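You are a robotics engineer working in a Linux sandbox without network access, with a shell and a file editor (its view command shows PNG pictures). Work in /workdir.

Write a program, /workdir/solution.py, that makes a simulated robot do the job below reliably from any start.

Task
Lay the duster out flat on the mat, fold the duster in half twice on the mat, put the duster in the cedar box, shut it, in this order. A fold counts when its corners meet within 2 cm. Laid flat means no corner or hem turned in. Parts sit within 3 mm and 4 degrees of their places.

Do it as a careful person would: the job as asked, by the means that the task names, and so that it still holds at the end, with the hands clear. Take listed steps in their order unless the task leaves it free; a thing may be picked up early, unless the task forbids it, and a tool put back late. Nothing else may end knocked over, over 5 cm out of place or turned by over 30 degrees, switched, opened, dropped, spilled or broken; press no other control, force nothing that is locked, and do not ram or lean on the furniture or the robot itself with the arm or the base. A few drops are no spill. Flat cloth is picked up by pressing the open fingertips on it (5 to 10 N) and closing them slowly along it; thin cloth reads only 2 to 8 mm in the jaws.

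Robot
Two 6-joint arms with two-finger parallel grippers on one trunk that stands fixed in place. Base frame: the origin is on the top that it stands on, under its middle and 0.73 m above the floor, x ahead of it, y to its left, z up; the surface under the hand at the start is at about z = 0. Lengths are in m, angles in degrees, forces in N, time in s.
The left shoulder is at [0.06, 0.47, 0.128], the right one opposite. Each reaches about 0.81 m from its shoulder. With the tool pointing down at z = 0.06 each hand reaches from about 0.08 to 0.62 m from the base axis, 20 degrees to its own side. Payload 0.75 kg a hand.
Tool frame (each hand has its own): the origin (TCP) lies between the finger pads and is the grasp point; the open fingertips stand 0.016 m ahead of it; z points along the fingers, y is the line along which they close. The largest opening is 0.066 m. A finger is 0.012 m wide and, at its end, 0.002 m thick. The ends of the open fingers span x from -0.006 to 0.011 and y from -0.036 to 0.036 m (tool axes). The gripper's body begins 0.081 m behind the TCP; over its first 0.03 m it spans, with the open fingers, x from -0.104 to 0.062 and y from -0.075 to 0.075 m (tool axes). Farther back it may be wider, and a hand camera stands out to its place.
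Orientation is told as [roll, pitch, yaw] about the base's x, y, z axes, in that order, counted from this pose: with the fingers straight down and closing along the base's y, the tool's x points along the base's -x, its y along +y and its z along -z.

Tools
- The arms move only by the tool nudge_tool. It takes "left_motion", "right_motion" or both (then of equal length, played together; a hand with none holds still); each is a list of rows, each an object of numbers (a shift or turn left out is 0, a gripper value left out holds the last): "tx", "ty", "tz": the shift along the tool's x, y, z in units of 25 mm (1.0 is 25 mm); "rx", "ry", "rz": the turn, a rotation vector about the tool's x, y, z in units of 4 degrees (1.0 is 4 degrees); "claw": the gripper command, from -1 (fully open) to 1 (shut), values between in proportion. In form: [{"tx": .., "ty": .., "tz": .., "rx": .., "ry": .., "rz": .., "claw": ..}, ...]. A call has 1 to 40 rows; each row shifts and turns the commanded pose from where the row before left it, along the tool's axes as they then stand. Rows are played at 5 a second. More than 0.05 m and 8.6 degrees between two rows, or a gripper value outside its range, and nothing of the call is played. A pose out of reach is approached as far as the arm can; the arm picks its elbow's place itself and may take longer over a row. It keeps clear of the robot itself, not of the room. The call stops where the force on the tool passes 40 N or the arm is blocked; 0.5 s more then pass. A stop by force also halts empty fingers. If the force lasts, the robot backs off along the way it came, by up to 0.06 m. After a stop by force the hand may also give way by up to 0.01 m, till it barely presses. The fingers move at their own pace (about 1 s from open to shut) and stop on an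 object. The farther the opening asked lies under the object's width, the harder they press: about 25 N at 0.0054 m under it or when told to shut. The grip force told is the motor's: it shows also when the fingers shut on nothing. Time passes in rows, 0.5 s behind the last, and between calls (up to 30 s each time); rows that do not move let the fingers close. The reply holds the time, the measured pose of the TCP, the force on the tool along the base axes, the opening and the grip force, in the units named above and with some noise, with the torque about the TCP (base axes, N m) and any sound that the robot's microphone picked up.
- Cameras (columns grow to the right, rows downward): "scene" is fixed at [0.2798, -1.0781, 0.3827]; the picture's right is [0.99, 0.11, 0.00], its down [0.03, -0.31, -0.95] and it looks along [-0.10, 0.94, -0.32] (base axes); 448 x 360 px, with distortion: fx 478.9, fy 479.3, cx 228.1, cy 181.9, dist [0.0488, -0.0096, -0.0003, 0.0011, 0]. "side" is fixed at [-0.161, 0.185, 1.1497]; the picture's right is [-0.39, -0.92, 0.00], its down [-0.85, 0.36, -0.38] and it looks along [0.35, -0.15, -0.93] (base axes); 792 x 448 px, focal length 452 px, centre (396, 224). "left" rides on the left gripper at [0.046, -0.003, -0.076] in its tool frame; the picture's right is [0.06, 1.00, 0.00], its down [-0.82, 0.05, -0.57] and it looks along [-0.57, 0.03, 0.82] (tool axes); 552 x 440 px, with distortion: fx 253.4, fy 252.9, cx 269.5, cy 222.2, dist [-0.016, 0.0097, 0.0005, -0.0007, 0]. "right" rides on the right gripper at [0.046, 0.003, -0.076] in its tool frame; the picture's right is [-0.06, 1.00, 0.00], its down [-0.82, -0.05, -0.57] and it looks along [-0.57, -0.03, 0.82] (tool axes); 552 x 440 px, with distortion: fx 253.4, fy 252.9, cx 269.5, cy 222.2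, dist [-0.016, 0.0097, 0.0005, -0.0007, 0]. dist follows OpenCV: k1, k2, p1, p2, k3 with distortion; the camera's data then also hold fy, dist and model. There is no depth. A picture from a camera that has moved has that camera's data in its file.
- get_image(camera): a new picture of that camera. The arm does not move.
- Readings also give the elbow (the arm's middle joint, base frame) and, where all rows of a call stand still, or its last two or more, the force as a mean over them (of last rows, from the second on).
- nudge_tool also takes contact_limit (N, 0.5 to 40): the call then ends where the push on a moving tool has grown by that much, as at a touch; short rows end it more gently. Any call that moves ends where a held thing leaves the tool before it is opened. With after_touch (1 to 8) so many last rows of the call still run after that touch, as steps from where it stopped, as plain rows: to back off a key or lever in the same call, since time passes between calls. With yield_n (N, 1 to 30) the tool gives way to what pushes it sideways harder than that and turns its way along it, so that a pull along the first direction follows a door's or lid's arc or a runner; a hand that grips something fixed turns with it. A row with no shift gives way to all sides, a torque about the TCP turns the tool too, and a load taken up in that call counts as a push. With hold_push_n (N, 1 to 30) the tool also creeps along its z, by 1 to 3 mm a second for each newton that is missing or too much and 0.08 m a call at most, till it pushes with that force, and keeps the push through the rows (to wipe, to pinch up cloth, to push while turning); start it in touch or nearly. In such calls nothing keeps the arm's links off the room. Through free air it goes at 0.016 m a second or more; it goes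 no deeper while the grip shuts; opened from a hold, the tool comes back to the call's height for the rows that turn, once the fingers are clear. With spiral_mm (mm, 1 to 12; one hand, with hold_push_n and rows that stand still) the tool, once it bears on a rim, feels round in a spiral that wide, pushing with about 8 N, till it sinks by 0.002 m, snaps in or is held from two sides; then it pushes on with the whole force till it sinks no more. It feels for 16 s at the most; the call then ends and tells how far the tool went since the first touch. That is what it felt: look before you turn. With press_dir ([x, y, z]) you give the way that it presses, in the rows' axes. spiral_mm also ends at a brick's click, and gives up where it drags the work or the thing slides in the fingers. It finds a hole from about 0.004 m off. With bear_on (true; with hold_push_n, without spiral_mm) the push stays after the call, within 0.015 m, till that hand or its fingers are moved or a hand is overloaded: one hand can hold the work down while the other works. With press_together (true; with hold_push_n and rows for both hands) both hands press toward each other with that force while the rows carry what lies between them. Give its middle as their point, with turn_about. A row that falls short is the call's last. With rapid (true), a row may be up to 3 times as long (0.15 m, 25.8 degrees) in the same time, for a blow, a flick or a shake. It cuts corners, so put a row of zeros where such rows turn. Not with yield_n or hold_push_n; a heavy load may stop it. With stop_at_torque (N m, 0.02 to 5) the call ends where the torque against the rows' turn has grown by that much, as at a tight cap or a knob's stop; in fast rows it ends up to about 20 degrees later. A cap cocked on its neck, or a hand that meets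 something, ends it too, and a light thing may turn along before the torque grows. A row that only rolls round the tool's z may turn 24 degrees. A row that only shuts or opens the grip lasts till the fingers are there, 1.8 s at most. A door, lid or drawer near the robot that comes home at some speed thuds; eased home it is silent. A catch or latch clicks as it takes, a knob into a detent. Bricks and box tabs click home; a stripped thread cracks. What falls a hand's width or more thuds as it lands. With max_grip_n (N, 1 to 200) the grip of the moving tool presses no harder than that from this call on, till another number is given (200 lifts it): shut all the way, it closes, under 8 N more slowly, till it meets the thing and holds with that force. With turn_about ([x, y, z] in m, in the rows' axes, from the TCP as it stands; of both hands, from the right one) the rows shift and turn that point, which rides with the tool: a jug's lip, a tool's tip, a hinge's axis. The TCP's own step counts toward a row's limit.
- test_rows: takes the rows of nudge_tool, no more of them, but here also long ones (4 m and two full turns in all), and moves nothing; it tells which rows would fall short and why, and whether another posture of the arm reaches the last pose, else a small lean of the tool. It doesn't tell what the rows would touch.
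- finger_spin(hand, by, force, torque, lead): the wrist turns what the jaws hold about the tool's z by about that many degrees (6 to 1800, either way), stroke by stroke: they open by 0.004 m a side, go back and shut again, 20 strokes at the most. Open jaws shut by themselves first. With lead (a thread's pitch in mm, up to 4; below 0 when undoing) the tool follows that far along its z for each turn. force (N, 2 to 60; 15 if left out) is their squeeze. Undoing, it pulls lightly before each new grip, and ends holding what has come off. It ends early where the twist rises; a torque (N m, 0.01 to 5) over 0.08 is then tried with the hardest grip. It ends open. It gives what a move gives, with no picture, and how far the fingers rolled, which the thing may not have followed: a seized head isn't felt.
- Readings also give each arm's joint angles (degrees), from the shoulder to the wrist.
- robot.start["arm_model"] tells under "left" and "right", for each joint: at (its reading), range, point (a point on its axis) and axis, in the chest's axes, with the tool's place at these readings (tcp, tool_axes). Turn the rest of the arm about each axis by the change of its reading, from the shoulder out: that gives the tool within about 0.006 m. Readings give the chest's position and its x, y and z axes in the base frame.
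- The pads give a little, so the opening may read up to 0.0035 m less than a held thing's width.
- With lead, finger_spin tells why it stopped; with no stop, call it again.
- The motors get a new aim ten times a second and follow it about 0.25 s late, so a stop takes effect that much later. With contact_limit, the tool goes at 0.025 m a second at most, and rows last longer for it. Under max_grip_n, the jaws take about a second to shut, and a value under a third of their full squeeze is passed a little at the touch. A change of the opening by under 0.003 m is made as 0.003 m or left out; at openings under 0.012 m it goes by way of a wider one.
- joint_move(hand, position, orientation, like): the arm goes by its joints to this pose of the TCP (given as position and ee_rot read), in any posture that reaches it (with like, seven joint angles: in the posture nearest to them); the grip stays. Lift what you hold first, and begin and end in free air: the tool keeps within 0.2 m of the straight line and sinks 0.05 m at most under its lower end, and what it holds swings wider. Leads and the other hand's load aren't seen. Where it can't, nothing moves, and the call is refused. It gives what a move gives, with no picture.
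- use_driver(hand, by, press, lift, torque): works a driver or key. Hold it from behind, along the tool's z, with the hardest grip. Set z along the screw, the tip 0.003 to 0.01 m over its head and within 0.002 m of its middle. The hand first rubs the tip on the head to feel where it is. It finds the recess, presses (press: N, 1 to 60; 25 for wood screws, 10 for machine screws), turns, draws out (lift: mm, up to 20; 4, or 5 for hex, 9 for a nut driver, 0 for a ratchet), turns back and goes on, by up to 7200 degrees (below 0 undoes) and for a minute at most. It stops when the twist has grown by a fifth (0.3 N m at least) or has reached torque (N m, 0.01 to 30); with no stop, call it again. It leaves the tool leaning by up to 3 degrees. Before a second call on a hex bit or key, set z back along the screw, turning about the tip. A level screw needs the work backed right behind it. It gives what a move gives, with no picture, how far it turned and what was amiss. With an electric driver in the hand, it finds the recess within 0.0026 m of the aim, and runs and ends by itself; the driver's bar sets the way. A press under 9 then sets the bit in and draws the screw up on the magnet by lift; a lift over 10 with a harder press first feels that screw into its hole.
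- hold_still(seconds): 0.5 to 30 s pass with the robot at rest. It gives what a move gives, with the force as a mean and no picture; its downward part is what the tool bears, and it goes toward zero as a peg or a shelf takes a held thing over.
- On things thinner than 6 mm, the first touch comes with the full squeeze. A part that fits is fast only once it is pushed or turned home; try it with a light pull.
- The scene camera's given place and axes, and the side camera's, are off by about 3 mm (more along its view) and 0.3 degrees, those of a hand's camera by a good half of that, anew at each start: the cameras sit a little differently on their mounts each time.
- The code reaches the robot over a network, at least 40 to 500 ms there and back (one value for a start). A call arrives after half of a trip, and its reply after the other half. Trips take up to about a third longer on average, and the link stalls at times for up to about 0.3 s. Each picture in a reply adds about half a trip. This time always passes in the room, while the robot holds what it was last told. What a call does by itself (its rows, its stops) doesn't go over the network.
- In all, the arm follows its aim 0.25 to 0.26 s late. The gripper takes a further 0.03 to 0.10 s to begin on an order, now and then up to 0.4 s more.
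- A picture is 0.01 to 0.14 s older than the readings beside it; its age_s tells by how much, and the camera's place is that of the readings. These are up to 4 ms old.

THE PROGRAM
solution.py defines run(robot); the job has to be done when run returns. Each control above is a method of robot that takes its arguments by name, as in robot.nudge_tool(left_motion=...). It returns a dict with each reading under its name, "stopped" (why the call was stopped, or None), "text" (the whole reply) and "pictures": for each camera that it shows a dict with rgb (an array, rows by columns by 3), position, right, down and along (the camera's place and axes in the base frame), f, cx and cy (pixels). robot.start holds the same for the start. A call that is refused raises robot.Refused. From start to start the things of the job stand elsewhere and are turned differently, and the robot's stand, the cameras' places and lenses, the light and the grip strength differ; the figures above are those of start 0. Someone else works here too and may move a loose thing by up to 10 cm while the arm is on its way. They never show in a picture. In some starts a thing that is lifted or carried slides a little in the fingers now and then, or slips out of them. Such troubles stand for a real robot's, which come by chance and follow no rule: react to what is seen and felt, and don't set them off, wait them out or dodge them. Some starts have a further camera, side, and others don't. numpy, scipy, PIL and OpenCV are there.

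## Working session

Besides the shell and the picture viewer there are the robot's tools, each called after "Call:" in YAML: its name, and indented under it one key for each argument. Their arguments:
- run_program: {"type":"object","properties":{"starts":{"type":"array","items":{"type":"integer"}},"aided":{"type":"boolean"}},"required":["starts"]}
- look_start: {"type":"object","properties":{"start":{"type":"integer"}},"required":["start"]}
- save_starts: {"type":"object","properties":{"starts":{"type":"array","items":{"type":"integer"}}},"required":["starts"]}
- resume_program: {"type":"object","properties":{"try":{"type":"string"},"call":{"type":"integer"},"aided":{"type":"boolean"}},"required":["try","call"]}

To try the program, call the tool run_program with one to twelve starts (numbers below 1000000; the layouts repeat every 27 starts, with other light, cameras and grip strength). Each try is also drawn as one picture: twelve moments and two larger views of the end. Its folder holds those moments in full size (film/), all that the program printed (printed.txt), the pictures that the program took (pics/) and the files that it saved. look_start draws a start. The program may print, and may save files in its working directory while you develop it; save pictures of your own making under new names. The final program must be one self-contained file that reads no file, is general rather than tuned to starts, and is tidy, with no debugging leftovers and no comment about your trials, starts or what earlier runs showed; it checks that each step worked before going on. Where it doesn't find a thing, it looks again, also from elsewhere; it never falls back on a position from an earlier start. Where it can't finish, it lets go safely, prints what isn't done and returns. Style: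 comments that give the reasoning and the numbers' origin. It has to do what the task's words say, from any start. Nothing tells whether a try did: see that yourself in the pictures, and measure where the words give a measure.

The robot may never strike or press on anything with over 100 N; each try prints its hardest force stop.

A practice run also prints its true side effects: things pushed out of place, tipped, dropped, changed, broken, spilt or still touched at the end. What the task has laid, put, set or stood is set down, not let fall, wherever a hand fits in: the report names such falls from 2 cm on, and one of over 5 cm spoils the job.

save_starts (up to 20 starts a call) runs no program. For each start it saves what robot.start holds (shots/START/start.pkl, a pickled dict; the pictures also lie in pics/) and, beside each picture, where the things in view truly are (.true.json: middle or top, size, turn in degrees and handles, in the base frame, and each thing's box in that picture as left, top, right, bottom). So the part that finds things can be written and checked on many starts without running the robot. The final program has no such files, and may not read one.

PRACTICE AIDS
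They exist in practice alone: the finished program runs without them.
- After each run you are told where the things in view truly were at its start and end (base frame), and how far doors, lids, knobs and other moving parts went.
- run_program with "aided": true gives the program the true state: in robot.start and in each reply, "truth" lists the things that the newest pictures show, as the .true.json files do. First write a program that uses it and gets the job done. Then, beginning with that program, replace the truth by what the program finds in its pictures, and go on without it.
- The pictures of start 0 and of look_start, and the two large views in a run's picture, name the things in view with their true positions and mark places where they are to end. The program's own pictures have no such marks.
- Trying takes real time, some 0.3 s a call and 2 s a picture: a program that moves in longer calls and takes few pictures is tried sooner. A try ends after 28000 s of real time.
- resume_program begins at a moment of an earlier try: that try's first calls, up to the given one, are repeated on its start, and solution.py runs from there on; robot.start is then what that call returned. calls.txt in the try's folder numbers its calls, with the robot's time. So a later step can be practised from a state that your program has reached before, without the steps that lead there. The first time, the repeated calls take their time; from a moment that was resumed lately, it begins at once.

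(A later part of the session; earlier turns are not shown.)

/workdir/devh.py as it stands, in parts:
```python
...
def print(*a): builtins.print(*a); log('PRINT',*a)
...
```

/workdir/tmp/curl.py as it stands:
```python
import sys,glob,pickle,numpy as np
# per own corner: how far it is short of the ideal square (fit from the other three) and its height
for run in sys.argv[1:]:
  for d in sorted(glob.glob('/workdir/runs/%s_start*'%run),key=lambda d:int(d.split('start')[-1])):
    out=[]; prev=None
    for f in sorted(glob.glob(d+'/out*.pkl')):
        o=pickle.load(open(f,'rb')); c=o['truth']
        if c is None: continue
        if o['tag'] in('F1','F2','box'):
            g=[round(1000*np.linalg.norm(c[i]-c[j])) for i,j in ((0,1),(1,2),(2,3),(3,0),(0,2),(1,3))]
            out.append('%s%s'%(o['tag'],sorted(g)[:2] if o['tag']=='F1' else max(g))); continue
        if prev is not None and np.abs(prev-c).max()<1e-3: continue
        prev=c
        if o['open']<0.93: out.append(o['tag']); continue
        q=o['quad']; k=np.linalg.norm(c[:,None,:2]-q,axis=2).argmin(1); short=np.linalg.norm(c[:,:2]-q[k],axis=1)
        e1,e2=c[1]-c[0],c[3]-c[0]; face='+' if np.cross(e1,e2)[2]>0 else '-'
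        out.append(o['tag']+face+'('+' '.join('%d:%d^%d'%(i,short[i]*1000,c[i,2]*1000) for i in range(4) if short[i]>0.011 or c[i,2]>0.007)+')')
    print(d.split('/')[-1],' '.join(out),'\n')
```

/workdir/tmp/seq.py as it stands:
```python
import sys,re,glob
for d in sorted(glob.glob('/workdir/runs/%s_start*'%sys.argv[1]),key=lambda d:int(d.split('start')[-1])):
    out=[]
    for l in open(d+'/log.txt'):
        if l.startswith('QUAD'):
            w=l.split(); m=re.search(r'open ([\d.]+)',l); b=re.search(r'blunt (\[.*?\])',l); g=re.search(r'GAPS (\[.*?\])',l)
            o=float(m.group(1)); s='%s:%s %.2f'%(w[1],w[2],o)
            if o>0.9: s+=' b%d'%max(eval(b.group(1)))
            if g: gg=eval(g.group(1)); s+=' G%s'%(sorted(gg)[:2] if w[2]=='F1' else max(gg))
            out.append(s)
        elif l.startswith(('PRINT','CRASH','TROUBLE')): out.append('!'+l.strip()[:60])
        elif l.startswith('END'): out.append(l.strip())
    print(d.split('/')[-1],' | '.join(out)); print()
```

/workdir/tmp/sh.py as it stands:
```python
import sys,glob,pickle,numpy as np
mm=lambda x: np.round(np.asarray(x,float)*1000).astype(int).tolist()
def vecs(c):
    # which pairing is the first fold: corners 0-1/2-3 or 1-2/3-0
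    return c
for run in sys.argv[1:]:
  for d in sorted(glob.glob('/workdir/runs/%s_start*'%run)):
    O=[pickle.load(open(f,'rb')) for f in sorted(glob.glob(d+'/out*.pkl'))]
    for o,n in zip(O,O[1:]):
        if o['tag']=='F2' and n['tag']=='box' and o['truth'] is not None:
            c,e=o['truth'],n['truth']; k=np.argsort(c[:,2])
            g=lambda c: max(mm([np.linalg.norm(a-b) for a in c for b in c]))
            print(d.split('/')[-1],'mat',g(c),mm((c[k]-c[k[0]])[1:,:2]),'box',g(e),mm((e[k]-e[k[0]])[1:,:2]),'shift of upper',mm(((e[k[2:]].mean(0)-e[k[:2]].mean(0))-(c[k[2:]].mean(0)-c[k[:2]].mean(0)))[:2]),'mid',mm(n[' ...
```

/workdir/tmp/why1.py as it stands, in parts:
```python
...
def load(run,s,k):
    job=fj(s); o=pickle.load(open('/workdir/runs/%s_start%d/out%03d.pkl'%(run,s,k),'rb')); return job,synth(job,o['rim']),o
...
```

Call:
run_program:
  starts: [84,85,86,87,88,89,90,91,92,93,94,95]
  aided: true

```text
start 84: the program ran to its end; ended at 1070 s after 620 calls; force stops 0; side effects: none; picture: runs/103_start84/film.png
truly, at the start (base frame, m): duster middle [0.256, -0.436, 0.015], its own corners [[0.297, -0.559, 0.019], [0.223, -0.532, 0.011], [0.224, -0.326, 0.001], [0.337, -0.433, 0.005]], 37% lying open; mat top [0.158, -0.131, 0.0], turned 90.0 degrees; duster box top [0.288, 0.204, 0.017], turned -180.0 degrees; cedar lid middle [0.058, 0.235, 0.027], turned 170.0 degrees; cedar box middle [0.288, 0.204, 0.035], turned -90.0 degrees; cedar box job board middle [0.183, 0.204, 0.006], turned -90.0 degrees
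truly, at the end (base frame, m): duster middle [0.296, 0.201, 0.022], its own corners [[0.224, 0.141, 0.035], [0.236, 0.147, 0.031], [0.235, 0.149, 0.032], [0.233, 0.149, 0.027]], 28% lying open; mat top [0.158, -0.131, 0.0], turned 90.0 degrees; duster box top [0.288, 0.206, 0.017], turned 179.0 degrees; cedar lid middle [0.288, 0.205, 0.069], turned 179.0 degrees; cedar box middle [0.288, 0.206, 0.035], turned -91.0 degrees; cedar box job board middle [0.183, 0.204, 0.006], turned -90.0 degrees
Done: the duster is folded twice and lies in the shut box.

start 85: the program ran to its end; ended at 937 s after 463 calls; force stops 0; side effects: none; picture: runs/103_start85/film.png
truly, at the start (base frame, m): duster middle [0.315, -0.477, 0.016], its own corners [[0.343, -0.598, 0.016], [0.271, -0.555, 0.014], [0.281, -0.35, 0.001], [0.397, -0.494, 0.014]], 36% lying open; mat top [0.158, -0.131, 0.0], turned 90.0 degrees; duster box top [0.288, 0.204, 0.017], turned -180.0 degrees; cedar lid middle [0.063, 0.204, 0.027], turned -90.0 degrees; cedar box middle [0.288, 0.204, 0.035], turned -90.0 degrees; cedar box job board middle [0.183, 0.204, 0.006], turned -90.0 degrees
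truly, at the end (base frame, m): duster middle [0.403, -0.137, 0.01], its own corners [[0.369, -0.047, 0.036], [0.349, -0.222, 0.003], [0.303, -0.202, 0.001], [0.412, -0.023, 0.014]], 35% lying open; mat top [0.158, -0.131, 0.0], turned 90.0 degrees; duster box top [0.288, 0.204, 0.017], turned 180.0 degrees; cedar lid middle [0.063, 0.204, 0.027], turned -90.0 degrees; cedar box middle [0.288, 0.204, 0.035], turned -90.0 degrees; cedar box job board middle [0.183, 0.204, 0.006], turned -90.0 degrees
Starting over: the fold's corners do not meet.

start 86: the program ran to its end; ended at 468 s after 249 calls; force stops 0; side effects: none; picture: runs/103_start86/film.png
truly, at the start (base frame, m): duster middle [0.269, -0.467, 0.017], its own corners [[0.33, -0.558, 0.006], [0.255, -0.54, 0.025], [0.195, -0.348, 0.003], [0.332, -0.5, 0.007]], 30% lying open; mat top [0.158, -0.131, 0.0], turned 90.0 degrees; duster box top [0.288, 0.204, 0.017], turned -180.0 degrees; cedar lid middle [0.063, 0.204, 0.027], turned -90.0 degrees; cedar box middle [0.288, 0.204, 0.035], turned -90.0 degrees; cedar box job board middle [0.183, 0.204, 0.006], turned -90.0 degrees
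truly, at the end (base frame, m): duster middle [0.285, 0.207, 0.021], its own corners [[0.228, 0.135, 0.021], [0.23, 0.136, 0.018], [0.227, 0.138, 0.027], [0.221, 0.141, 0.021]], 27% lying open; mat top [0.158, -0.131, 0.0], turned 90.0 degrees; duster box top [0.288, 0.204, 0.017], turned -180.0 degrees; cedar lid middle [0.288, 0.204, 0.069], turned -90.0 degrees; cedar box middle [0.288, 0.204, 0.035], turned -90.0 degrees; cedar box job board middle [0.183, 0.204, 0.006], turned -90.0 degrees
Done: the duster is folded twice and lies in the shut box.

start 87: the program ran to its end; ended at 362 s after 234 calls; force stops 0; side effects: none; picture: runs/103_start87/film.png
truly, at the start (base frame, m): duster middle [0.362, -0.477, 0.016], its own corners [[0.387, -0.596, 0.019], [0.314, -0.568, 0.001], [0.321, -0.334, 0.002], [0.436, -0.508, 0.023]], 36% lying open; mat top [0.158, -0.131, 0.0], turned 90.0 degrees; duster box top [0.288, 0.204, 0.017], turned -180.0 degrees; cedar lid middle [0.063, 0.204, 0.027], turned -90.0 degrees; cedar box middle [0.288, 0.204, 0.035], turned -90.0 degrees; cedar box job board middle [0.183, 0.204, 0.006], turned -90.0 degrees
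truly, at the end (base frame, m): duster middle [0.29, 0.211, 0.022], its own corners [[0.219, 0.142, 0.02], [0.225, 0.143, 0.018], [0.236, 0.157, 0.031], [0.234, 0.146, 0.021]], 28% lying open; mat top [0.158, -0.131, 0.0], turned 90.0 degrees; duster box top [0.288, 0.204, 0.017], turned -180.0 degrees; cedar lid middle [0.288, 0.204, 0.069], turned -90.0 degrees; cedar box middle [0.288, 0.204, 0.035], turned -90.0 degrees; cedar box job board middle [0.183, 0.204, 0.006], turned -90.0 degrees
Done: the duster is folded twice and lies in the shut box.

start 88: the program ran to its end; ended at 485 s after 259 calls; force stops 0; side effects: none; picture: runs/103_start88/film.png
truly, at the start (base frame, m): duster middle [0.35, -0.476, 0.016], its own corners [[0.375, -0.588, 0.01], [0.303, -0.555, 0.001], [0.333, -0.337, 0.002], [0.419, -0.522, 0.001]], 33% lying open; mat top [0.158, -0.131, 0.0], turned 90.0 degrees; duster box top [0.288, 0.204, 0.017], turned -180.0 degrees; cedar lid middle [0.063, 0.204, 0.027], turned -90.0 degrees; cedar box middle [0.288, 0.204, 0.035], turned -90.0 degrees; cedar box job board middle [0.183, 0.204, 0.006], turned -90.0 degrees
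truly, at the end (base frame, m): duster middle [0.285, 0.213, 0.024], its own corners [[0.226, 0.149, 0.02], [0.229, 0.147, 0.018], [0.224, 0.15, 0.029], [0.222, 0.15, 0.02]], 23% lying open; mat top [0.158, -0.131, 0.0], turned 90.0 degrees; duster box top [0.288, 0.204, 0.017], turned -180.0 degrees; cedar lid middle [0.288, 0.204, 0.069], turned -89.0 degrees; cedar box middle [0.288, 0.204, 0.035], turned -90.0 degrees; cedar box job board middle [0.183, 0.204, 0.006], turned -90.0 degrees
Done: the duster is folded twice and lies in the shut box.

start 89: the program ran to its end; ended at 942 s after 423 calls; force stops 0; side effects: none; picture: runs/103_start89/film.png
truly, at the start (base frame, m): duster middle [0.274, -0.461, 0.017], its own corners [[0.328, -0.56, 0.017], [0.246, -0.534, 0.019], [0.228, -0.346, 0.001], [0.35, -0.488, 0.007]], 29% lying open; mat top [0.158, -0.131, 0.0], turned 90.0 degrees; duster box top [0.288, 0.204, 0.017], turned -180.0 degrees; cedar lid middle [0.063, 0.204, 0.027], turned -90.0 degrees; cedar box middle [0.288, 0.204, 0.035], turned -90.0 degrees; cedar box job board middle [0.183, 0.204, 0.006], turned -90.0 degrees
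truly, at the end (base frame, m): duster middle [0.271, -0.283, 0.014], its own corners [[0.266, -0.415, 0.007], [0.285, -0.213, 0.001], [0.23, -0.178, 0.002], [0.271, -0.365, 0.007]], 33% lying open; mat top [0.158, -0.131, 0.0], turned 90.0 degrees; duster box top [0.288, 0.204, 0.017], turned -180.0 degrees; cedar lid middle [0.063, 0.204, 0.027], turned -90.0 degrees; cedar box middle [0.288, 0.204, 0.035], turned -90.0 degrees; cedar box job board middle [0.183, 0.204, 0.006], turned -90.0 degrees
Starting over: the fold's corners do not meet.

start 90: the program ran to its end; ended at 473 s after 287 calls; force stops 0; side effects: none; picture: runs/103_start90/film.png
truly, at the start (base frame, m): duster middle [0.342, -0.465, 0.016], its own corners [[0.372, -0.58, 0.001], [0.302, -0.533, 0.019], [0.314, -0.334, 0.001], [0.422, -0.498, 0.019]], 34% lying open; mat top [0.158, -0.131, 0.0], turned 90.0 degrees; duster box top [0.288, 0.204, 0.017], turned -180.0 degrees; cedar lid middle [0.061, 0.214, 0.027], turned -170.0 degrees; cedar box middle [0.288, 0.204, 0.035], turned -90.0 degrees; cedar box job board middle [0.183, 0.204, 0.006], turned -90.0 degrees
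truly, at the end (base frame, m): duster middle [0.289, 0.219, 0.021], its own corners [[0.223, 0.153, 0.022], [0.231, 0.149, 0.022], [0.229, 0.148, 0.018], [0.229, 0.155, 0.032]], 26% lying open; mat top [0.158, -0.131, 0.0], turned 90.0 degrees; duster box top [0.289, 0.205, 0.017], turned 180.0 degrees; cedar lid middle [0.29, 0.205, 0.069], turned 180.0 degrees; cedar box middle [0.289, 0.205, 0.035], turned -90.0 degrees; cedar box job board middle [0.183, 0.204, 0.006], turned -90.0 degrees
Done: the duster is folded twice and lies in the shut box.

start 91: the program ran to its end; ended at 969 s after 574 calls; force stops 0; side effects: none; picture: runs/103_start91/film.png
truly, at the start (base frame, m): duster middle [0.308, -0.473, 0.016], its own corners [[0.396, -0.526, 0.001], [0.317, -0.566, 0.006], [0.237, -0.391, 0.001], [0.382, -0.446, 0.026]], 35% lying open; mat top [0.158, -0.131, 0.0], turned 90.0 degrees; duster box top [0.288, 0.204, 0.017], turned -180.0 degrees; cedar lid middle [0.063, 0.204, 0.027], turned -90.0 degrees; cedar box middle [0.288, 0.204, 0.035], turned -90.0 degrees; cedar box job board middle [0.183, 0.204, 0.006], turned -90.0 degrees
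truly, at the end (base frame, m): duster middle [0.232, -0.109, 0.012], its own corners [[0.315, -0.17, 0.002], [0.211, 0.036, 0.022], [0.307, -0.058, 0.001], [0.27, -0.227, 0.006]], 38% lying open; mat top [0.158, -0.131, 0.0], turned 90.0 degrees; duster box top [0.288, 0.204, 0.017], turned -180.0 degrees; cedar lid middle [0.063, 0.204, 0.027], turned -90.0 degrees; cedar box middle [0.288, 0.204, 0.035], turned -90.0 degrees; cedar box job board middle [0.183, 0.204, 0.006], turned -90.0 degrees
Starting over: the duster came unfolded in the box.

start 92: the program ran to its end; ended at 969 s after 526 calls; force stops 0; side effects: none; picture: runs/103_start92/film.png
truly, at the start (base frame, m): duster middle [0.321, -0.462, 0.014], its own corners [[0.391, -0.529, 0.002], [0.306, -0.563, 0.009], [0.26, -0.354, 0.001], [0.405, -0.44, 0.008]], 39% lying open; mat top [0.158, -0.131, 0.0], turned 90.0 degrees; duster box top [0.288, 0.204, 0.017], turned -180.0 degrees; cedar lid middle [0.063, 0.204, 0.027], turned -90.0 degrees; cedar box middle [0.288, 0.204, 0.035], turned -90.0 degrees; cedar box job board middle [0.183, 0.204, 0.006], turned -90.0 degrees
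truly, at the end (base frame, m): duster middle [0.286, -0.286, 0.01], its own corners [[0.296, -0.348, 0.001], [0.381, -0.161, 0.001], [0.182, -0.165, 0.005], [0.244, -0.34, 0.001]], 52% lying open; mat top [0.158, -0.131, 0.0], turned 90.0 degrees; duster box top [0.288, 0.204, 0.017], turned -180.0 degrees; cedar lid middle [0.063, 0.204, 0.027], turned -90.0 degrees; cedar box middle [0.288, 0.204, 0.035], turned -90.0 degrees; cedar box job board middle [0.183, 0.204, 0.006], turned -90.0 degrees
Starting over: the fold's corners do not meet.

start 93: the program ran to its end; ended at 912 s after 534 calls; force stops 0; side effects: none; picture: runs/103_start93/film.png
truly, at the start (base frame, m): duster middle [0.358, -0.476, 0.015], its own corners [[0.383, -0.591, 0.008], [0.306, -0.552, 0.011], [0.347, -0.374, 0.001], [0.45, -0.487, 0.004]], 35% lying open; mat top [0.158, -0.131, 0.0], turned 90.0 degrees; duster box top [0.288, 0.204, 0.017], turned -180.0 degrees; cedar lid middle [0.052, 0.257, 0.027], turned -81.0 degrees; cedar box middle [0.288, 0.204, 0.035], turned -90.0 degrees; cedar box job board middle [0.183, 0.204, 0.006], turned -90.0 degrees
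truly, at the end (base frame, m): duster middle [0.286, 0.21, 0.022], its own corners [[0.219, 0.151, 0.027], [0.222, 0.144, 0.027], [0.219, 0.139, 0.018], [0.23, 0.148, 0.03]], 27% lying open; mat top [0.158, -0.131, 0.0], turned 90.0 degrees; duster box top [0.288, 0.204, 0.017], turned -180.0 degrees; cedar lid middle [0.288, 0.203, 0.069], turned -90.0 degrees; cedar box middle [0.288, 0.204, 0.035], turned -90.0 degrees; cedar box job board middle [0.183, 0.204, 0.006], turned -90.0 degrees
Done: the duster is folded twice and lies in the shut box.

start 94: the program ran to its end; ended at 460 s after 264 calls; force stops 0; side effects: none; picture: runs/103_start94/film.png
truly, at the start (base frame, m): duster middle [0.327, -0.502, 0.016], its own corners [[0.377, -0.603, 0.019], [0.304, -0.578, 0.021], [0.279, -0.366, 0.007], [0.383, -0.542, 0.007]], 30% lying open; mat top [0.158, -0.131, 0.0], turned 90.0 degrees; duster box top [0.288, 0.204, 0.017], turned -180.0 degrees; cedar lid middle [0.063, 0.204, 0.027], turned -90.0 degrees; cedar box middle [0.288, 0.204, 0.035], turned -90.0 degrees; cedar box job board middle [0.183, 0.204, 0.006], turned -90.0 degrees
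truly, at the end (base frame, m): duster middle [0.291, 0.209, 0.022], its own corners [[0.225, 0.145, 0.02], [0.235, 0.141, 0.02], [0.225, 0.141, 0.018], [0.236, 0.14, 0.023]], 26% lying open; mat top [0.158, -0.131, 0.0], turned 90.0 degrees; duster box top [0.288, 0.204, 0.017], turned 180.0 degrees; cedar lid middle [0.289, 0.204, 0.069], turned -90.0 degrees; cedar box middle [0.288, 0.204, 0.035], turned -90.0 degrees; cedar box job board middle [0.183, 0.204, 0.006], turned -90.0 degrees
Done: the duster is folded twice and lies in the shut box.

start 95: the program ran to its end; ended at 948 s after 532 calls; force stops 0; side effects: none; picture: runs/103_start95/film.png
truly, at the start (base frame, m): duster middle [0.326, -0.438, 0.015], its own corners [[0.351, -0.555, 0.01], [0.274, -0.51, 0.013], [0.313, -0.298, 0.001], [0.373, -0.49, 0.018]], 33% lying open; mat top [0.158, -0.131, 0.0], turned 90.0 degrees; duster box top [0.288, 0.204, 0.017], turned -180.0 degrees; cedar lid middle [0.063, 0.204, 0.027], turned -90.0 degrees; cedar box middle [0.288, 0.204, 0.035], turned -90.0 degrees; cedar box job board middle [0.183, 0.204, 0.006], turned -90.0 degrees
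truly, at the end (base frame, m): duster middle [0.263, -0.251, 0.012], its own corners [[0.21, -0.142, 0.001], [0.264, -0.288, 0.001], [0.266, -0.377, 0.006], [0.297, -0.192, 0.001]], 38% lying open; mat top [0.158, -0.131, 0.0], turned 90.0 degrees; duster box top [0.288, 0.204, 0.017], turned -180.0 degrees; cedar lid middle [0.063, 0.204, 0.027], turned -90.0 degrees; cedar box middle [0.288, 0.204, 0.035], turned -90.0 degrees; cedar box job board middle [0.183, 0.204, 0.006], turned -90.0 degrees
Starting over: the fold's corners do not meet.
Starting over: the duster is not wholly in the box.
```

```bash
cd /workdir; python3 tmp/curl.py 103; python3 tmp/seq.py 103; python3 tmp/sh.py 103; grep -h "CRASH\|TROUBLE" runs/103*/log.txt | cut -c1-200
```

```text
103_start84 start corner ends hem hem-m hem hem+(2:48^1) iron+(2:71^10) iron+(2:63^10) hem+(2:18^1) hem+(2:36^1 3:29^1) iron+(3:28^1) flip hem-(0:3^11 3:18^14) iron-(0:4^11 3:17^15) flip hem+() slide+() F1[8, 22] F223 box14 

103_start85 start corner ends hem ends hem hem-(0:25^1 3:21^1) iron-(0:24^1 3:15^1) hem-(3:16^1) iron-(3:17^1) flip hem+(1:6^9 2:5^11 3:7^12) F1[8, 13] F228 F228 corner corner-m ends 

103_start86 start corner ends hem-() F1[6, 12] F215 box11 

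103_start87 start corner ends hem-() F1[10, 13] F219 box25 

103_start88 start corner ends hem-() F1[8, 13] F211 box12 

103_start89 start corner ends hem-x ends hem+() F1[9, 24] F1[9, 24] ends corner ends corner ends hem-x corner ends corner 

103_start90 start corner ends hem-m hem hem-() F1[5, 11] F218 box16 

103_start91 start corner ends corner ends hem-x corner ends hem hem-m ends hem+(0:4^10 1:34^22) iron+(0:4^10 1:8^11) flip hem-() slide-() F1[5, 7] F210 box16 box16 fetch 

103_start92 start corner ends hem hem-m corner corner ends hem hem hem+(3:13^20) hem+(3:15^21) slide+(3:13^21) slide+(3:12^21) iron+() F1[12, 17] F224 F224 corner ends-m 

103_start93 start corner ends hem hem hem corner ends hem hem hem-(1:5^9) slide-(1:3^10) slide-(1:5^10) F1[8, 11] F215 box19 

103_start94 start corner ends hem hem-() F1[5, 8] F211 box12 

103_start95 start corner ends corner ends hem hem-(0:2^15 1:14^3) iron-(0:0^15 2:11^2) flip hem+() slide+() F1-m+() hem+() F1[4, 5] F214 box34 fetch corner ends corner 

103_start84 1:start 0.37 | 2:corner 0.43 | 3:ends 0.52 | 4:hem 0.59 | 5:hem-m 0.58 | 6:hem 0.91 b24 | 7:hem 0.96 b19 | 8:iron 0.95 b41 | 9:iron 0.96 b32 | 10:hem 0.97 b10 | 11:hem 1.00 b22 | 12:iron 1.01 b18 | 13:iron 1.02 b21 | 14:flip 0.85 | 15:hem 1.01 b13 | 16:iron 1.02 b14 | 17:flip 0.79 | 18:hem 1.03 b6 | 19:slide 1.03 b4 | 20:slide 1.03 b4 | 21:F1 0.53 G[8, 22] | 22:F2 0.27 G23 | 23:box 0.26 G14 | !PRINT Done: the duster is folded twice and lies in the shut  | END t1070 #620

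103_start85 1:start 0.36 | 2:corner 0.53 | 3:ends 0.55 | 4:hem 0.50 | 5:ends 0.42 | 6:hem 0.78 | 7:hem 0.98 b14 | 8:iron 0.98 b15 | 9:hem 0.98 b8 | 10:iron 0.99 b14 | 11:flip 0.84 | 12:hem 1.02 b6 | 13:hem 1.02 b7 | 14:F1 0.53 G[8, 13] | 15:F2 0.27 G28 | !PRINT Starting over: the fold's corners do not meet. | 16:F2 0.27 G28 | 17:corner 0.37 | 18:corner-m 0.38 | 19:ends 0.37 | !CRASH Traceback (most recent call last): | END t936 #463

103_start86 1:start 0.29 | 2:corner 0.41 | 3:ends 0.48 | 4:hem 1.02 b5 | 5:hem 1.02 b3 | 6:F1 0.52 G[6, 12] | 7:F2 0.26 G15 | 8:box 0.26 G11 | !PRINT Done: the duster is folded twice and lies in the shut  | END t468 #249

103_start87 1:start 0.37 | 2:corner 0.52 | 3:ends 0.58 | 4:hem 1.01 b3 | 5:hem 1.02 b3 | 6:F1 0.53 G[10, 13] | 7:F2 0.27 G19 | 8:box 0.26 G25 | !PRINT Done: the duster is folded twice and lies in the shut  | END t362 #234

103_start88 1:start 0.32 | 2:corner 0.40 | 3:ends 0.55 | 4:hem 1.03 b4 | 5:hem 1.04 b3 | 6:F1 0.53 G[8, 13] | 7:F2 0.27 G11 | 8:box 0.22 G12 | !PRINT Done: the duster is folded twice and lies in the shut  | END t485 #259

103_start89 1:start 0.27 | 2:corner 0.39 | 3:ends 0.49 | 4:hem-x 0.51 | 5:ends 0.50 | 6:hem 1.00 b7 | 7:hem 1.02 b4 | 8:F1 0.53 G[9, 24] | !PRINT Starting over: the fold's corners do not meet. | 9:F1 0.53 G[9, 24] | 10:ends 0.37 | 11:corner 0.40 | 12:ends 0.37 | 13:corner 0.34 | 14:ends 0.38 | 15:hem-x 0.28 | 16:corner 0.30 | 17:ends 0.33 | 18:corner 0.33 | !CRASH Traceback (most recent call last): | END t941 #423

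103_start90 1:start 0.35 | 2:corner 0.43 | 3:ends 0.54 | 4:hem-m 0.54 | 5:hem 0.90 | 6:hem 1.04 b3 | 7:hem 1.04 b4 | 8:F1 0.52 G[5, 11] | 9:F2 0.26 G18 | 10:box 0.25 G16 | !PRINT Done: the duster is folded twice and lies in the shut  | END t473 #287

103_start91 1:start 0.36 | 2:corner 0.38 | 3:ends 0.32 | 4:corner 0.36 | 5:ends 0.33 | 6:hem-x 0.31 | 7:corner 0.34 | 8:ends 0.43 | 9:hem 0.51 | 10:hem-m 0.51 | 11:ends 0.52 | 12:hem 1.01 b21 | 13:iron 1.02 b7 | 14:iron 1.01 b10 | 15:flip 0.86 | 16:hem 1.03 b8 | 17:slide 1.03 b6 | 18:slide 1.03 b4 | 19:F1 0.53 G[5, 7] | 20:F2 0.26 G10 | 21:box 0.22 G16 | !PRINT Starting over: the duster came unfolded in the box. | 22:box 0.24 G16 | 23:fetch 0.39 | !CRASH Traceback (most recent call last): | END t969 #574

103_start92 1:start 0.39 | 2:corner 0.42 | 3:ends 0.47 | 4:hem 0.42 | 5:hem-m 0.45 | 6:corner 0.47 | 7:corner 0.42 | 8:ends 0.50 | 9:hem 0.83 | 10:hem 0.83 | 11:hem 0.97 b10 | 12:hem 1.01 b7 | 13:slide 1.02 b4 | 14:slide 1.02 b5 | 15:slide 1.02 b13 | 16:iron 1.01 b4 | 17:iron 1.01 b6 | 18:F1 0.52 G[12, 17] | 19:F2 0.27 G24 | !PRINT Starting over: the fold's corners do not meet. | 20:F2 0.27 G24 | 21:corner 0.44 | 22:ends-m 0.51 | !CRASH Traceback (most recent call last): | END t968 #526

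103_start93 1:start 0.34 | 2:corner 0.30 | 3:ends 0.39 | 4:hem 0.66 | 5:hem 0.64 | 6:hem 0.74 | 7:corner 0.55 | 8:ends 0.54 | 9:hem 0.57 | 10:hem 0.80 | 11:hem 0.98 b8 | 12:slide 1.02 b6 | 13:slide 1.03 b7 | 14:slide 1.02 b6 | 15:slide 1.03 b5 | 16:F1 0.52 G[8, 11] | 17:F2 0.26 G15 | 18:box 0.25 G19 | !PRINT Done: the duster is folded twice and lies in the shut  | END t912 #534

103_start94 1:start 0.30 | 2:corner 0.54 | 3:ends 0.55 | 4:hem 0.92 b50 | 5:hem 1.03 b3 | 6:hem 1.03 b4 | 7:F1 0.52 G[5, 8] | 8:F2 0.27 G11 | 9:box 0.24 G12 | !PRINT Done: the duster is folded twice and lies in the shut  | END t460 #264

103_start95 1:start 0.33 | 2:corner 0.32 | 3:ends 0.33 | 4:corner 0.39 | 5:ends 0.37 | 6:hem 0.74 | 7:hem 0.97 b16 | 8:iron 0.97 b12 | 9:flip 0.87 | 10:hem 1.04 b5 | 11:hem 1.04 b4 | 12:slide 1.03 b4 | 13:slide 1.04 b4 | 14:F1-m 0.93 b8 | !PRINT Starting over: the fold's corners do not meet. | 15:F1-m 0.94 b8 | 16:hem 1.03 b5 | 17:hem 1.03 b4 | 18:F1 0.52 G[4, 5] | 19:F2 0.26 G14 | !PRINT Starting over: the duster is not wholly in the box. | 20:box 0.18 G34 | 21:fetch 0.34 | 22:corner 0.48 | 23:ends 0.45 | 24:corner 0.39 | !CRASH Traceback (most recent call last): | END t947 #532

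103_start84 mat 23 [[-11, -20], [-5, -15], [-6, -13]] box 14 [[-9, -8], [3, -2], [2, 0]] shift of upper [7, 7] mid [288, 208]
103_start86 mat 15 [[-1, -2], [-9, 1], [-8, 2]] box 11 [[-2, -1], [-9, 5], [-3, 2]] shift of upper [3, 1] mid [287, 208]
103_start87 mat 19 [[-7, -3], [11, -9], [5, -8]] box 25 [[-6, -1], [9, 3], [11, 14]] shift of upper [1, 16] mid [285, 219]
103_start88 mat 11 [[-5, -1], [-3, -8], [-5, -5]] box 12 [[-3, 2], [-7, 3], [-5, 3]] shift of upper [-3, 8] mid [284, 215]
103_start90 mat 18 [[1, -2], [-4, -6], [-1, 1]] box 16 [[2, 0], [-6, 5], [0, 7]] shift of upper [-1, 8] mid [294, 220]
103_start91 mat 10 [[6, -3], [-3, -1], [6, 0]] box 16 [[1, 1], [-4, 5], [11, 6]] shift of upper [4, 4] mid [288, 201]
103_start93 mat 15 [[3, 4], [0, 1], [7, 4]] box 19 [[3, 5], [0, 12], [11, 9]] shift of upper [2, 7] mid [288, 203]
103_start94 mat 11 [[-3, -1], [8, -1], [6, -4]] box 12 [[0, 4], [10, 0], [11, -1]] shift of upper [2, -1] mid [297, 208]
103_start95 mat 14 [[2, -4], [-8, 2], [2, -2]] box 34 [[0, 2], [0, 30], [11, 23]] shift of upper [10, 23] mid [291, 250]
CRASH Traceback (most recent call last):
CRASH Traceback (most recent call last):
CRASH Traceback (most recent call last):
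CRASH Traceback (most recent call last):
CRASH Traceback (most recent call last):
```

```bash
cd /workdir; cat tmp/st.py; python3 tmp/st.py 097 103; cat > tmp/sh2.py <<'E'
import sys,glob,pickle,numpy as np
mm=lambda x: np.round(np.asarray(x,float)*1000).astype(int).tolist()
for run in sys.argv[1:]:
  for d in sorted(glob.glob('/workdir/runs/%s_start*'%run)):
    L=[pickle.load(open(f,'rb')) for f in sorted(glob.glob(d+'/look*.pkl'))]
    for i,l in enumerate(L):
        if l['tag']=='bite' and i+1<len(L):
            cs=[np.array(x['truth']['duster']['own_corners']) for x in (L[i-2],l,L[i+1])]
            k=np.argsort(cs[0][:,2])
            print(d.split('/')[-1],i+1,'up-low',[mm((c[k[2:]].mean(0)-c[k[:2]].mean(0))[:2]) for c in cs],'lower moved',mm((cs[1]-cs[0])[k[:2]].mean(0)),'upper moved',mm((cs[1]-cs[0])[k[2:]].mean(0)),'w',l['read']['left_width'],l['read']['left_finger_force'],'low end y',mm(cs[2][k[:2],1].mean()))
E
python3 tmp/sh2.py 091 095 097 102 103
```

```text
import sys,re,glob
for run in sys.argv[1:]:
  for d in sorted(glob.glob('/workdir/runs/%s_start*'%run),key=lambda d:int(d.split('start')[-1])):
    try: L=open(d+'/log.txt').read().split('\n')
    except: continue
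    for i,l in enumerate(L):
        if l.startswith('ACT nip'):
            out=[]
            for k in range(i+1,min(i+16,len(L))):
                m=re.match(r' #\d+ t[\d.]+ l (\d+) (\[.*?\]) (\[.*?\]) F (\[.*?\]) w ([\d.]+)',L[k])
                if m: p=eval(m.group(2)); out.append('%d,%d,%.1f%s'%(p[0]*1000,p[1]*1000,p[2]*1000,'!' if 'STOP' in L[k] else ''))
                if L[k].startswith('ACT bite'): out.append(L[k][9:80]); break
            q=[x for x in L[k:k+25] if x.startswith('QUAD')]
            print(run,d.split('start')[-1],l[8:],' '.join(out),'=>',re.search(r'GAPS (\[.*?\])',q[0]).group(1) if q and 'GAPS' in q[0] else '')
097 74 True 0.002 155,-18,44.9 154,-19,43.6 154,-68,38.2 152,-69,37.5 True 0.0035 [147, -74, 24] [4, 12, 5, 13, 13, 13] t379 #206 => [2, 21, 5, 20, 20, 21]
097 77 True 0.004 126,-44,42.9 132,-43,42.8 145,-85,39.8 145,-85,38.4 True 0.0076 [155, -94, 27] [5, 11, 4, 6, 8, 9] t433 #282 => [5, 14, 4, 12, 13, 12]
097 80 True 0.004 132,-30,46.0 132,-31,45.3 138,-57,36.3! 138,-57,36.3 134,-24,67.3 False 0.0659 [144, -28, 56] [2, 15, 8, 8, 14, 8] t325 #197 => [2, 15, 8, 8, 14, 8]
097 80 True 0.0108 159,-21,45.9 158,-20,40.9 158,-36,32.7! 158,-35,32.7 163,-1,63.0 False 0.0659 [168, -9, 57] [2, 20, 11, 7, 18, 9] t369 #229 => [2, 20, 11, 7, 18, 9]
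097 80 True 0.0086 216,-27,44.9 215,-25,37.7 195,-64,31.2 192,-66,29.1 True 0.0054 [193, -75, 25] [2, 19, 11, 8, 17, 10] t411 #256 => [48, 32, 10, 17, 19, 32]
097 81 True 0.0033 156,-24,43.6 159,-24,42.9 158,-75,39.2 156,-76,38.9 True 0.003 [151, -86, 26] [6, 9, 2, 4, 4, 8] t374 #205 => [4, 12, 4, 12, 9, 15]
097 82 True 0.0036 151,-23,44.7 152,-22,41.6 154,-72,39.7 152,-75,40.5 True 0.0023 [154, -87, 29] [7, 16, 12, 9, 16, 11] t361 #213 => 
097 83 True 0.0048 168,-41,48.2 169,-43,47.9 171,-86,38.3 170,-88,38.7 True 0.0033 [171, -100, 25] [20, 10, 17, 7, 10, 27] t412 #255 => [27, 14, 20, 4, 17, 31]
103 84 True 0.009 175,-12,54.9 174,-8,47.0 174,-8,38.4 175,-17,38.6 176,-32,39.5 177,-46,41.0 176,-62,43.1 175,-63,43.1 True 0.0031 [163, -74, 28] [14, 4, 12, 22, 17, 14] t1006 #584 => [14, 2, 5, 14, 14, 5]
103 86 True 0.0035 167,-34,54.6 169,-33,46.9 166,-34,41.8 169,-45,41.3 168,-55,41.2 169,-69,40.6 169,-82,39.6 168,-83,39.2 True 0.003 [170, -95, 26] [3, 6, 5, 8, 5, 8] t394 #212 => [4, 10, 9, 9, 7, 11]
103 87 True 0.0027 154,-15,48.1 156,-14,42.9 157,-22,40.1 157,-30,38.8 159,-40,38.9 161,-54,38.9 161,-68,38.7 161,-69,39.0 True 0.0031 [160, -77, 27] [8, 22, 17, 16, 26, 9] t303 #199 => [6, 22, 15, 16, 25, 10]
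103 88 True 0.0034 149,-39,45.8 150,-40,44.3 151,-41,39.8 154,-52,40.8 155,-63,39.0 155,-75,39.5 156,-91,39.4 155,-92,40.3 True 0.0031 [160, -103, 28] [5, 11, 6, 5, 9, 8] t414 #224 => [4, 12, 9, 4, 9, 8]
103 90 True 0.0036 146,-30,42.1 144,-30,39.8 144,-35,34.3 146,-42,33.9 148,-54,33.1 149,-65,31.5 151,-77,30.8 150,-78,31.2 True 0.0032 [159, -92, 27] [7, 2, 13, 13, 7, 12] t413 #251 => [9, 4, 16, 12, 9, 12]
103 91 True 0.0043 128,-38,47.0 137,-34,44.8 139,-42,47.5 140,-48,42.7 142,-59,41.5 145,-72,41.9 147,-87,42.2 147,-88,42.9 True 0.0053 [153, -97, 28] [9, 6, 12, 13, 4, 8] t902 #542 => [6, 2, 15, 16, 7, 13]
103 93 True 0.0048 140,-23,49.9 141,-21,42.4 141,-21,34.1 143,-30,33.8 145,-42,34.8 143,-54,32.4 146,-69,34.5 145,-71,34.6 True 0.0034 [153, -89, 28] [5, 8, 14, 9, 11, 7] t844 #492 => [8, 11, 19, 12, 15, 9]
103 94 True 0.0064 147,-35,45.7 150,-36,44.3 149,-41,39.5 148,-50,38.4 151,-60,39.0 150,-71,37.1 150,-88,37.6 150,-89,37.8 True 0.0032 [152, -106, 27] [13, 8, 13, 17, 5, 8] t395 #230 => [11, 10, 12, 12, 4, 3]
103 95 True 0.0066 161,-24,43.4 159,-22,39.1 160,-31,40.0 158,-38,37.8 160,-49,36.1 161,-62,35.8 161,-75,35.4 160,-76,35.8 True 0.0043 [166, -90, 28] [8, 27, 20, 9, 20, 14] t735 #429 => [6, 30, 16, 26, 34, 24]
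091_start50 51 up-low [[10, -9], [9, -9], [12, -9]] lower moved [18, 6, 0] upper moved [17, 5, -2] w 0.003 26.4 low end y 153
091_start51 37 up-low [[1, 1], [2, -2], [1, 0]] lower moved [9, 11, 0] upper moved [9, 8, -2] w 0.0035 7.7 low end y 147
091_start52 36 up-low [[-5, 5], [-6, 5], [-3, 12]] lower moved [20, 3, 0] upper moved [19, 4, -2] w 0.0032 25.1 low end y 138
091_start53 48 up-low [[-1, 0], [2, -3], [3, -3]] lower moved [9, 2, 0] upper moved [12, -1, -3] w 0.0029 31.2 low end y 145
091_start54 65 up-low [[-11, 6], [-9, 5], [-11, 7]] lower moved [5, 6, 0] upper moved [7, 5, 0] w 0.0031 23.2 low end y 144
091_start56 52 up-low [[10, 0], [9, -1], [7, -1]] lower moved [10, 4, 0] upper moved [9, 3, -1] w 0.0032 25.2 low end y 150
091_start58 39 up-low [[-2, -2], [-2, -1], [-2, -1]] lower moved [-14, -14, 0] upper moved [-14, -13, 0] w 0.0659 0.2 low end y -172
091_start58 43 up-low [[-2, -1], [-2, -2], [-2, -2]] lower moved [-15, -16, 0] upper moved [-15, -16, 0] w 0.0659 0.0 low end y -188
091_start58 46 up-low [[-2, -2], [-2, -2], [-2, -2]] lower moved [-11, -10, 0] upper moved [-11, -9, 0] w 0.0659 0.2 low end y -198
091_start58 79 up-low [[-5, 1], [-3, -2], [1, 2]] lower moved [6, 7, 0] upper moved [8, 4, 0] w 0.0034 11.7 low end y 142
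091_start59 40 up-low [[1, -5], [1, -6], [-1, 0]] lower moved [5, 16, 0] upper moved [5, 14, -3] w 0.0031 30.6 low end y 147
095_start60 61 up-low [[-2, -1], [-1, -3], [0, 0]] lower moved [5, 13, 0] upper moved [6, 11, -4] w 0.0032 26.3 low end y 150
095_start61 63 up-low [[8, -9], [10, -9], [9, -8]] lower moved [4, 15, 0] upper moved [6, 15, -2] w 0.0044 16.8 low end y 156
095_start69 56 up-low [[4, 8], [6, 8], [4, 6]] lower moved [6, 16, 0] upper moved [8, 16, -1] w 0.004 16.8 low end y 156
095_start71 51 up-low [[4, -10], [6, -9], [6, -4]] lower moved [12, 6, 0] upper moved [14, 6, -2] w 0.003 30.8 low end y 142
097_start74 38 up-low [[1, 6], [6, 10], [4, 20]] lower moved [-10, -9, 0] upper moved [-5, -5, 0] w 0.0035 6.2 low end y 120
097_start77 40 up-low [[1, 3], [1, -4], [5, 1]] lower moved [4, 18, 0] upper moved [5, 11, -5] w 0.0076 23.0 low end y 146
097_start80 36 up-low [[8, 2], [8, 2], [8, 2]] lower moved [-3, 23, 0] upper moved [-3, 23, -1] w 0.0659 0.0 low end y -145
097_start80 40 up-low [[8, 2], [11, -1], [11, -1]] lower moved [14, 26, 0] upper moved [18, 24, 0] w 0.0659 0.0 low end y -118
097_start80 43 up-low [[11, -1], [12, -3], [-2, -7]] lower moved [17, 21, 0] upper moved [17, 19, -1] w 0.0054 20.2 low end y 184
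097_start81 37 up-low [[-4, 3], [-5, 3], [-8, 8]] lower moved [14, 1, 0] upper moved [14, 1, 0] w 0.003 28.2 low end y 140
097_start82 37 up-low [[-2, 8], [3, 9], [-69, 68]] lower moved [3, -8, 0] upper moved [7, -6, -3] w 0.0023 16.5 low end y 74
097_start83 39 up-low [[-19, 4], [-18, 1], [-21, 8]] lower moved [8, 4, 0] upper moved [8, 1, -6] w 0.0033 13.0 low end y 138
102_start43 5 up-low [[2, 6], [6, 11], [7, 18]] lower moved [2, -9, 0] upper moved [6, -4, 0] w 0.003 23.9 low end y 122
103_start84 67 up-low [[0, -4], [1, 1], [7, 3]] lower moved [12, -2, -2] upper moved [13, 3, -3] w 0.0031 32.5 low end y 145
103_start86 36 up-low [[-8, 2], [-6, 0], [-5, 4]] lower moved [15, 1, -1] upper moved [16, -1, -5] w 0.003 33.2 low end y 136
103_start87 37 up-low [[11, -7], [13, 8], [13, 9]] lower moved [9, -1, 0] upper moved [11, 15, 1] w 0.0031 27.3 low end y 142
103_start88 38 up-low [[-2, -6], [1, -6], [-5, 2]] lower moved [10, 7, 0] upper moved [12, 7, -1] w 0.0031 33.0 low end y 148
103_start90 37 up-low [[-3, -1], [-3, -1], [-4, 6]] lower moved [7, 8, 0] upper moved [7, 8, -3] w 0.0032 25.4 low end y 148
103_start91 64 up-low [[-1, 1], [1, 4], [3, 5]] lower moved [32, 2, 0] upper moved [34, 4, -1] w 0.0053 20.8 low end y 132
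103_start93 59 up-low [[2, 1], [2, 3], [4, 8]] lower moved [8, 10, 0] upper moved [8, 12, -1] w 0.0034 9.1 low end y 142
103_start94 38 up-low [[9, -2], [11, -3], [10, -2]] lower moved [17, 3, 0] upper moved [20, 2, 0] w 0.0032 21.3 low end y 143
103_start95 63 up-low [[-4, 2], [-5, 14], [6, 25]] lower moved [9, 8, -5] upper moved [9, 19, -8] w 0.0043 33.1 low end y 220
```

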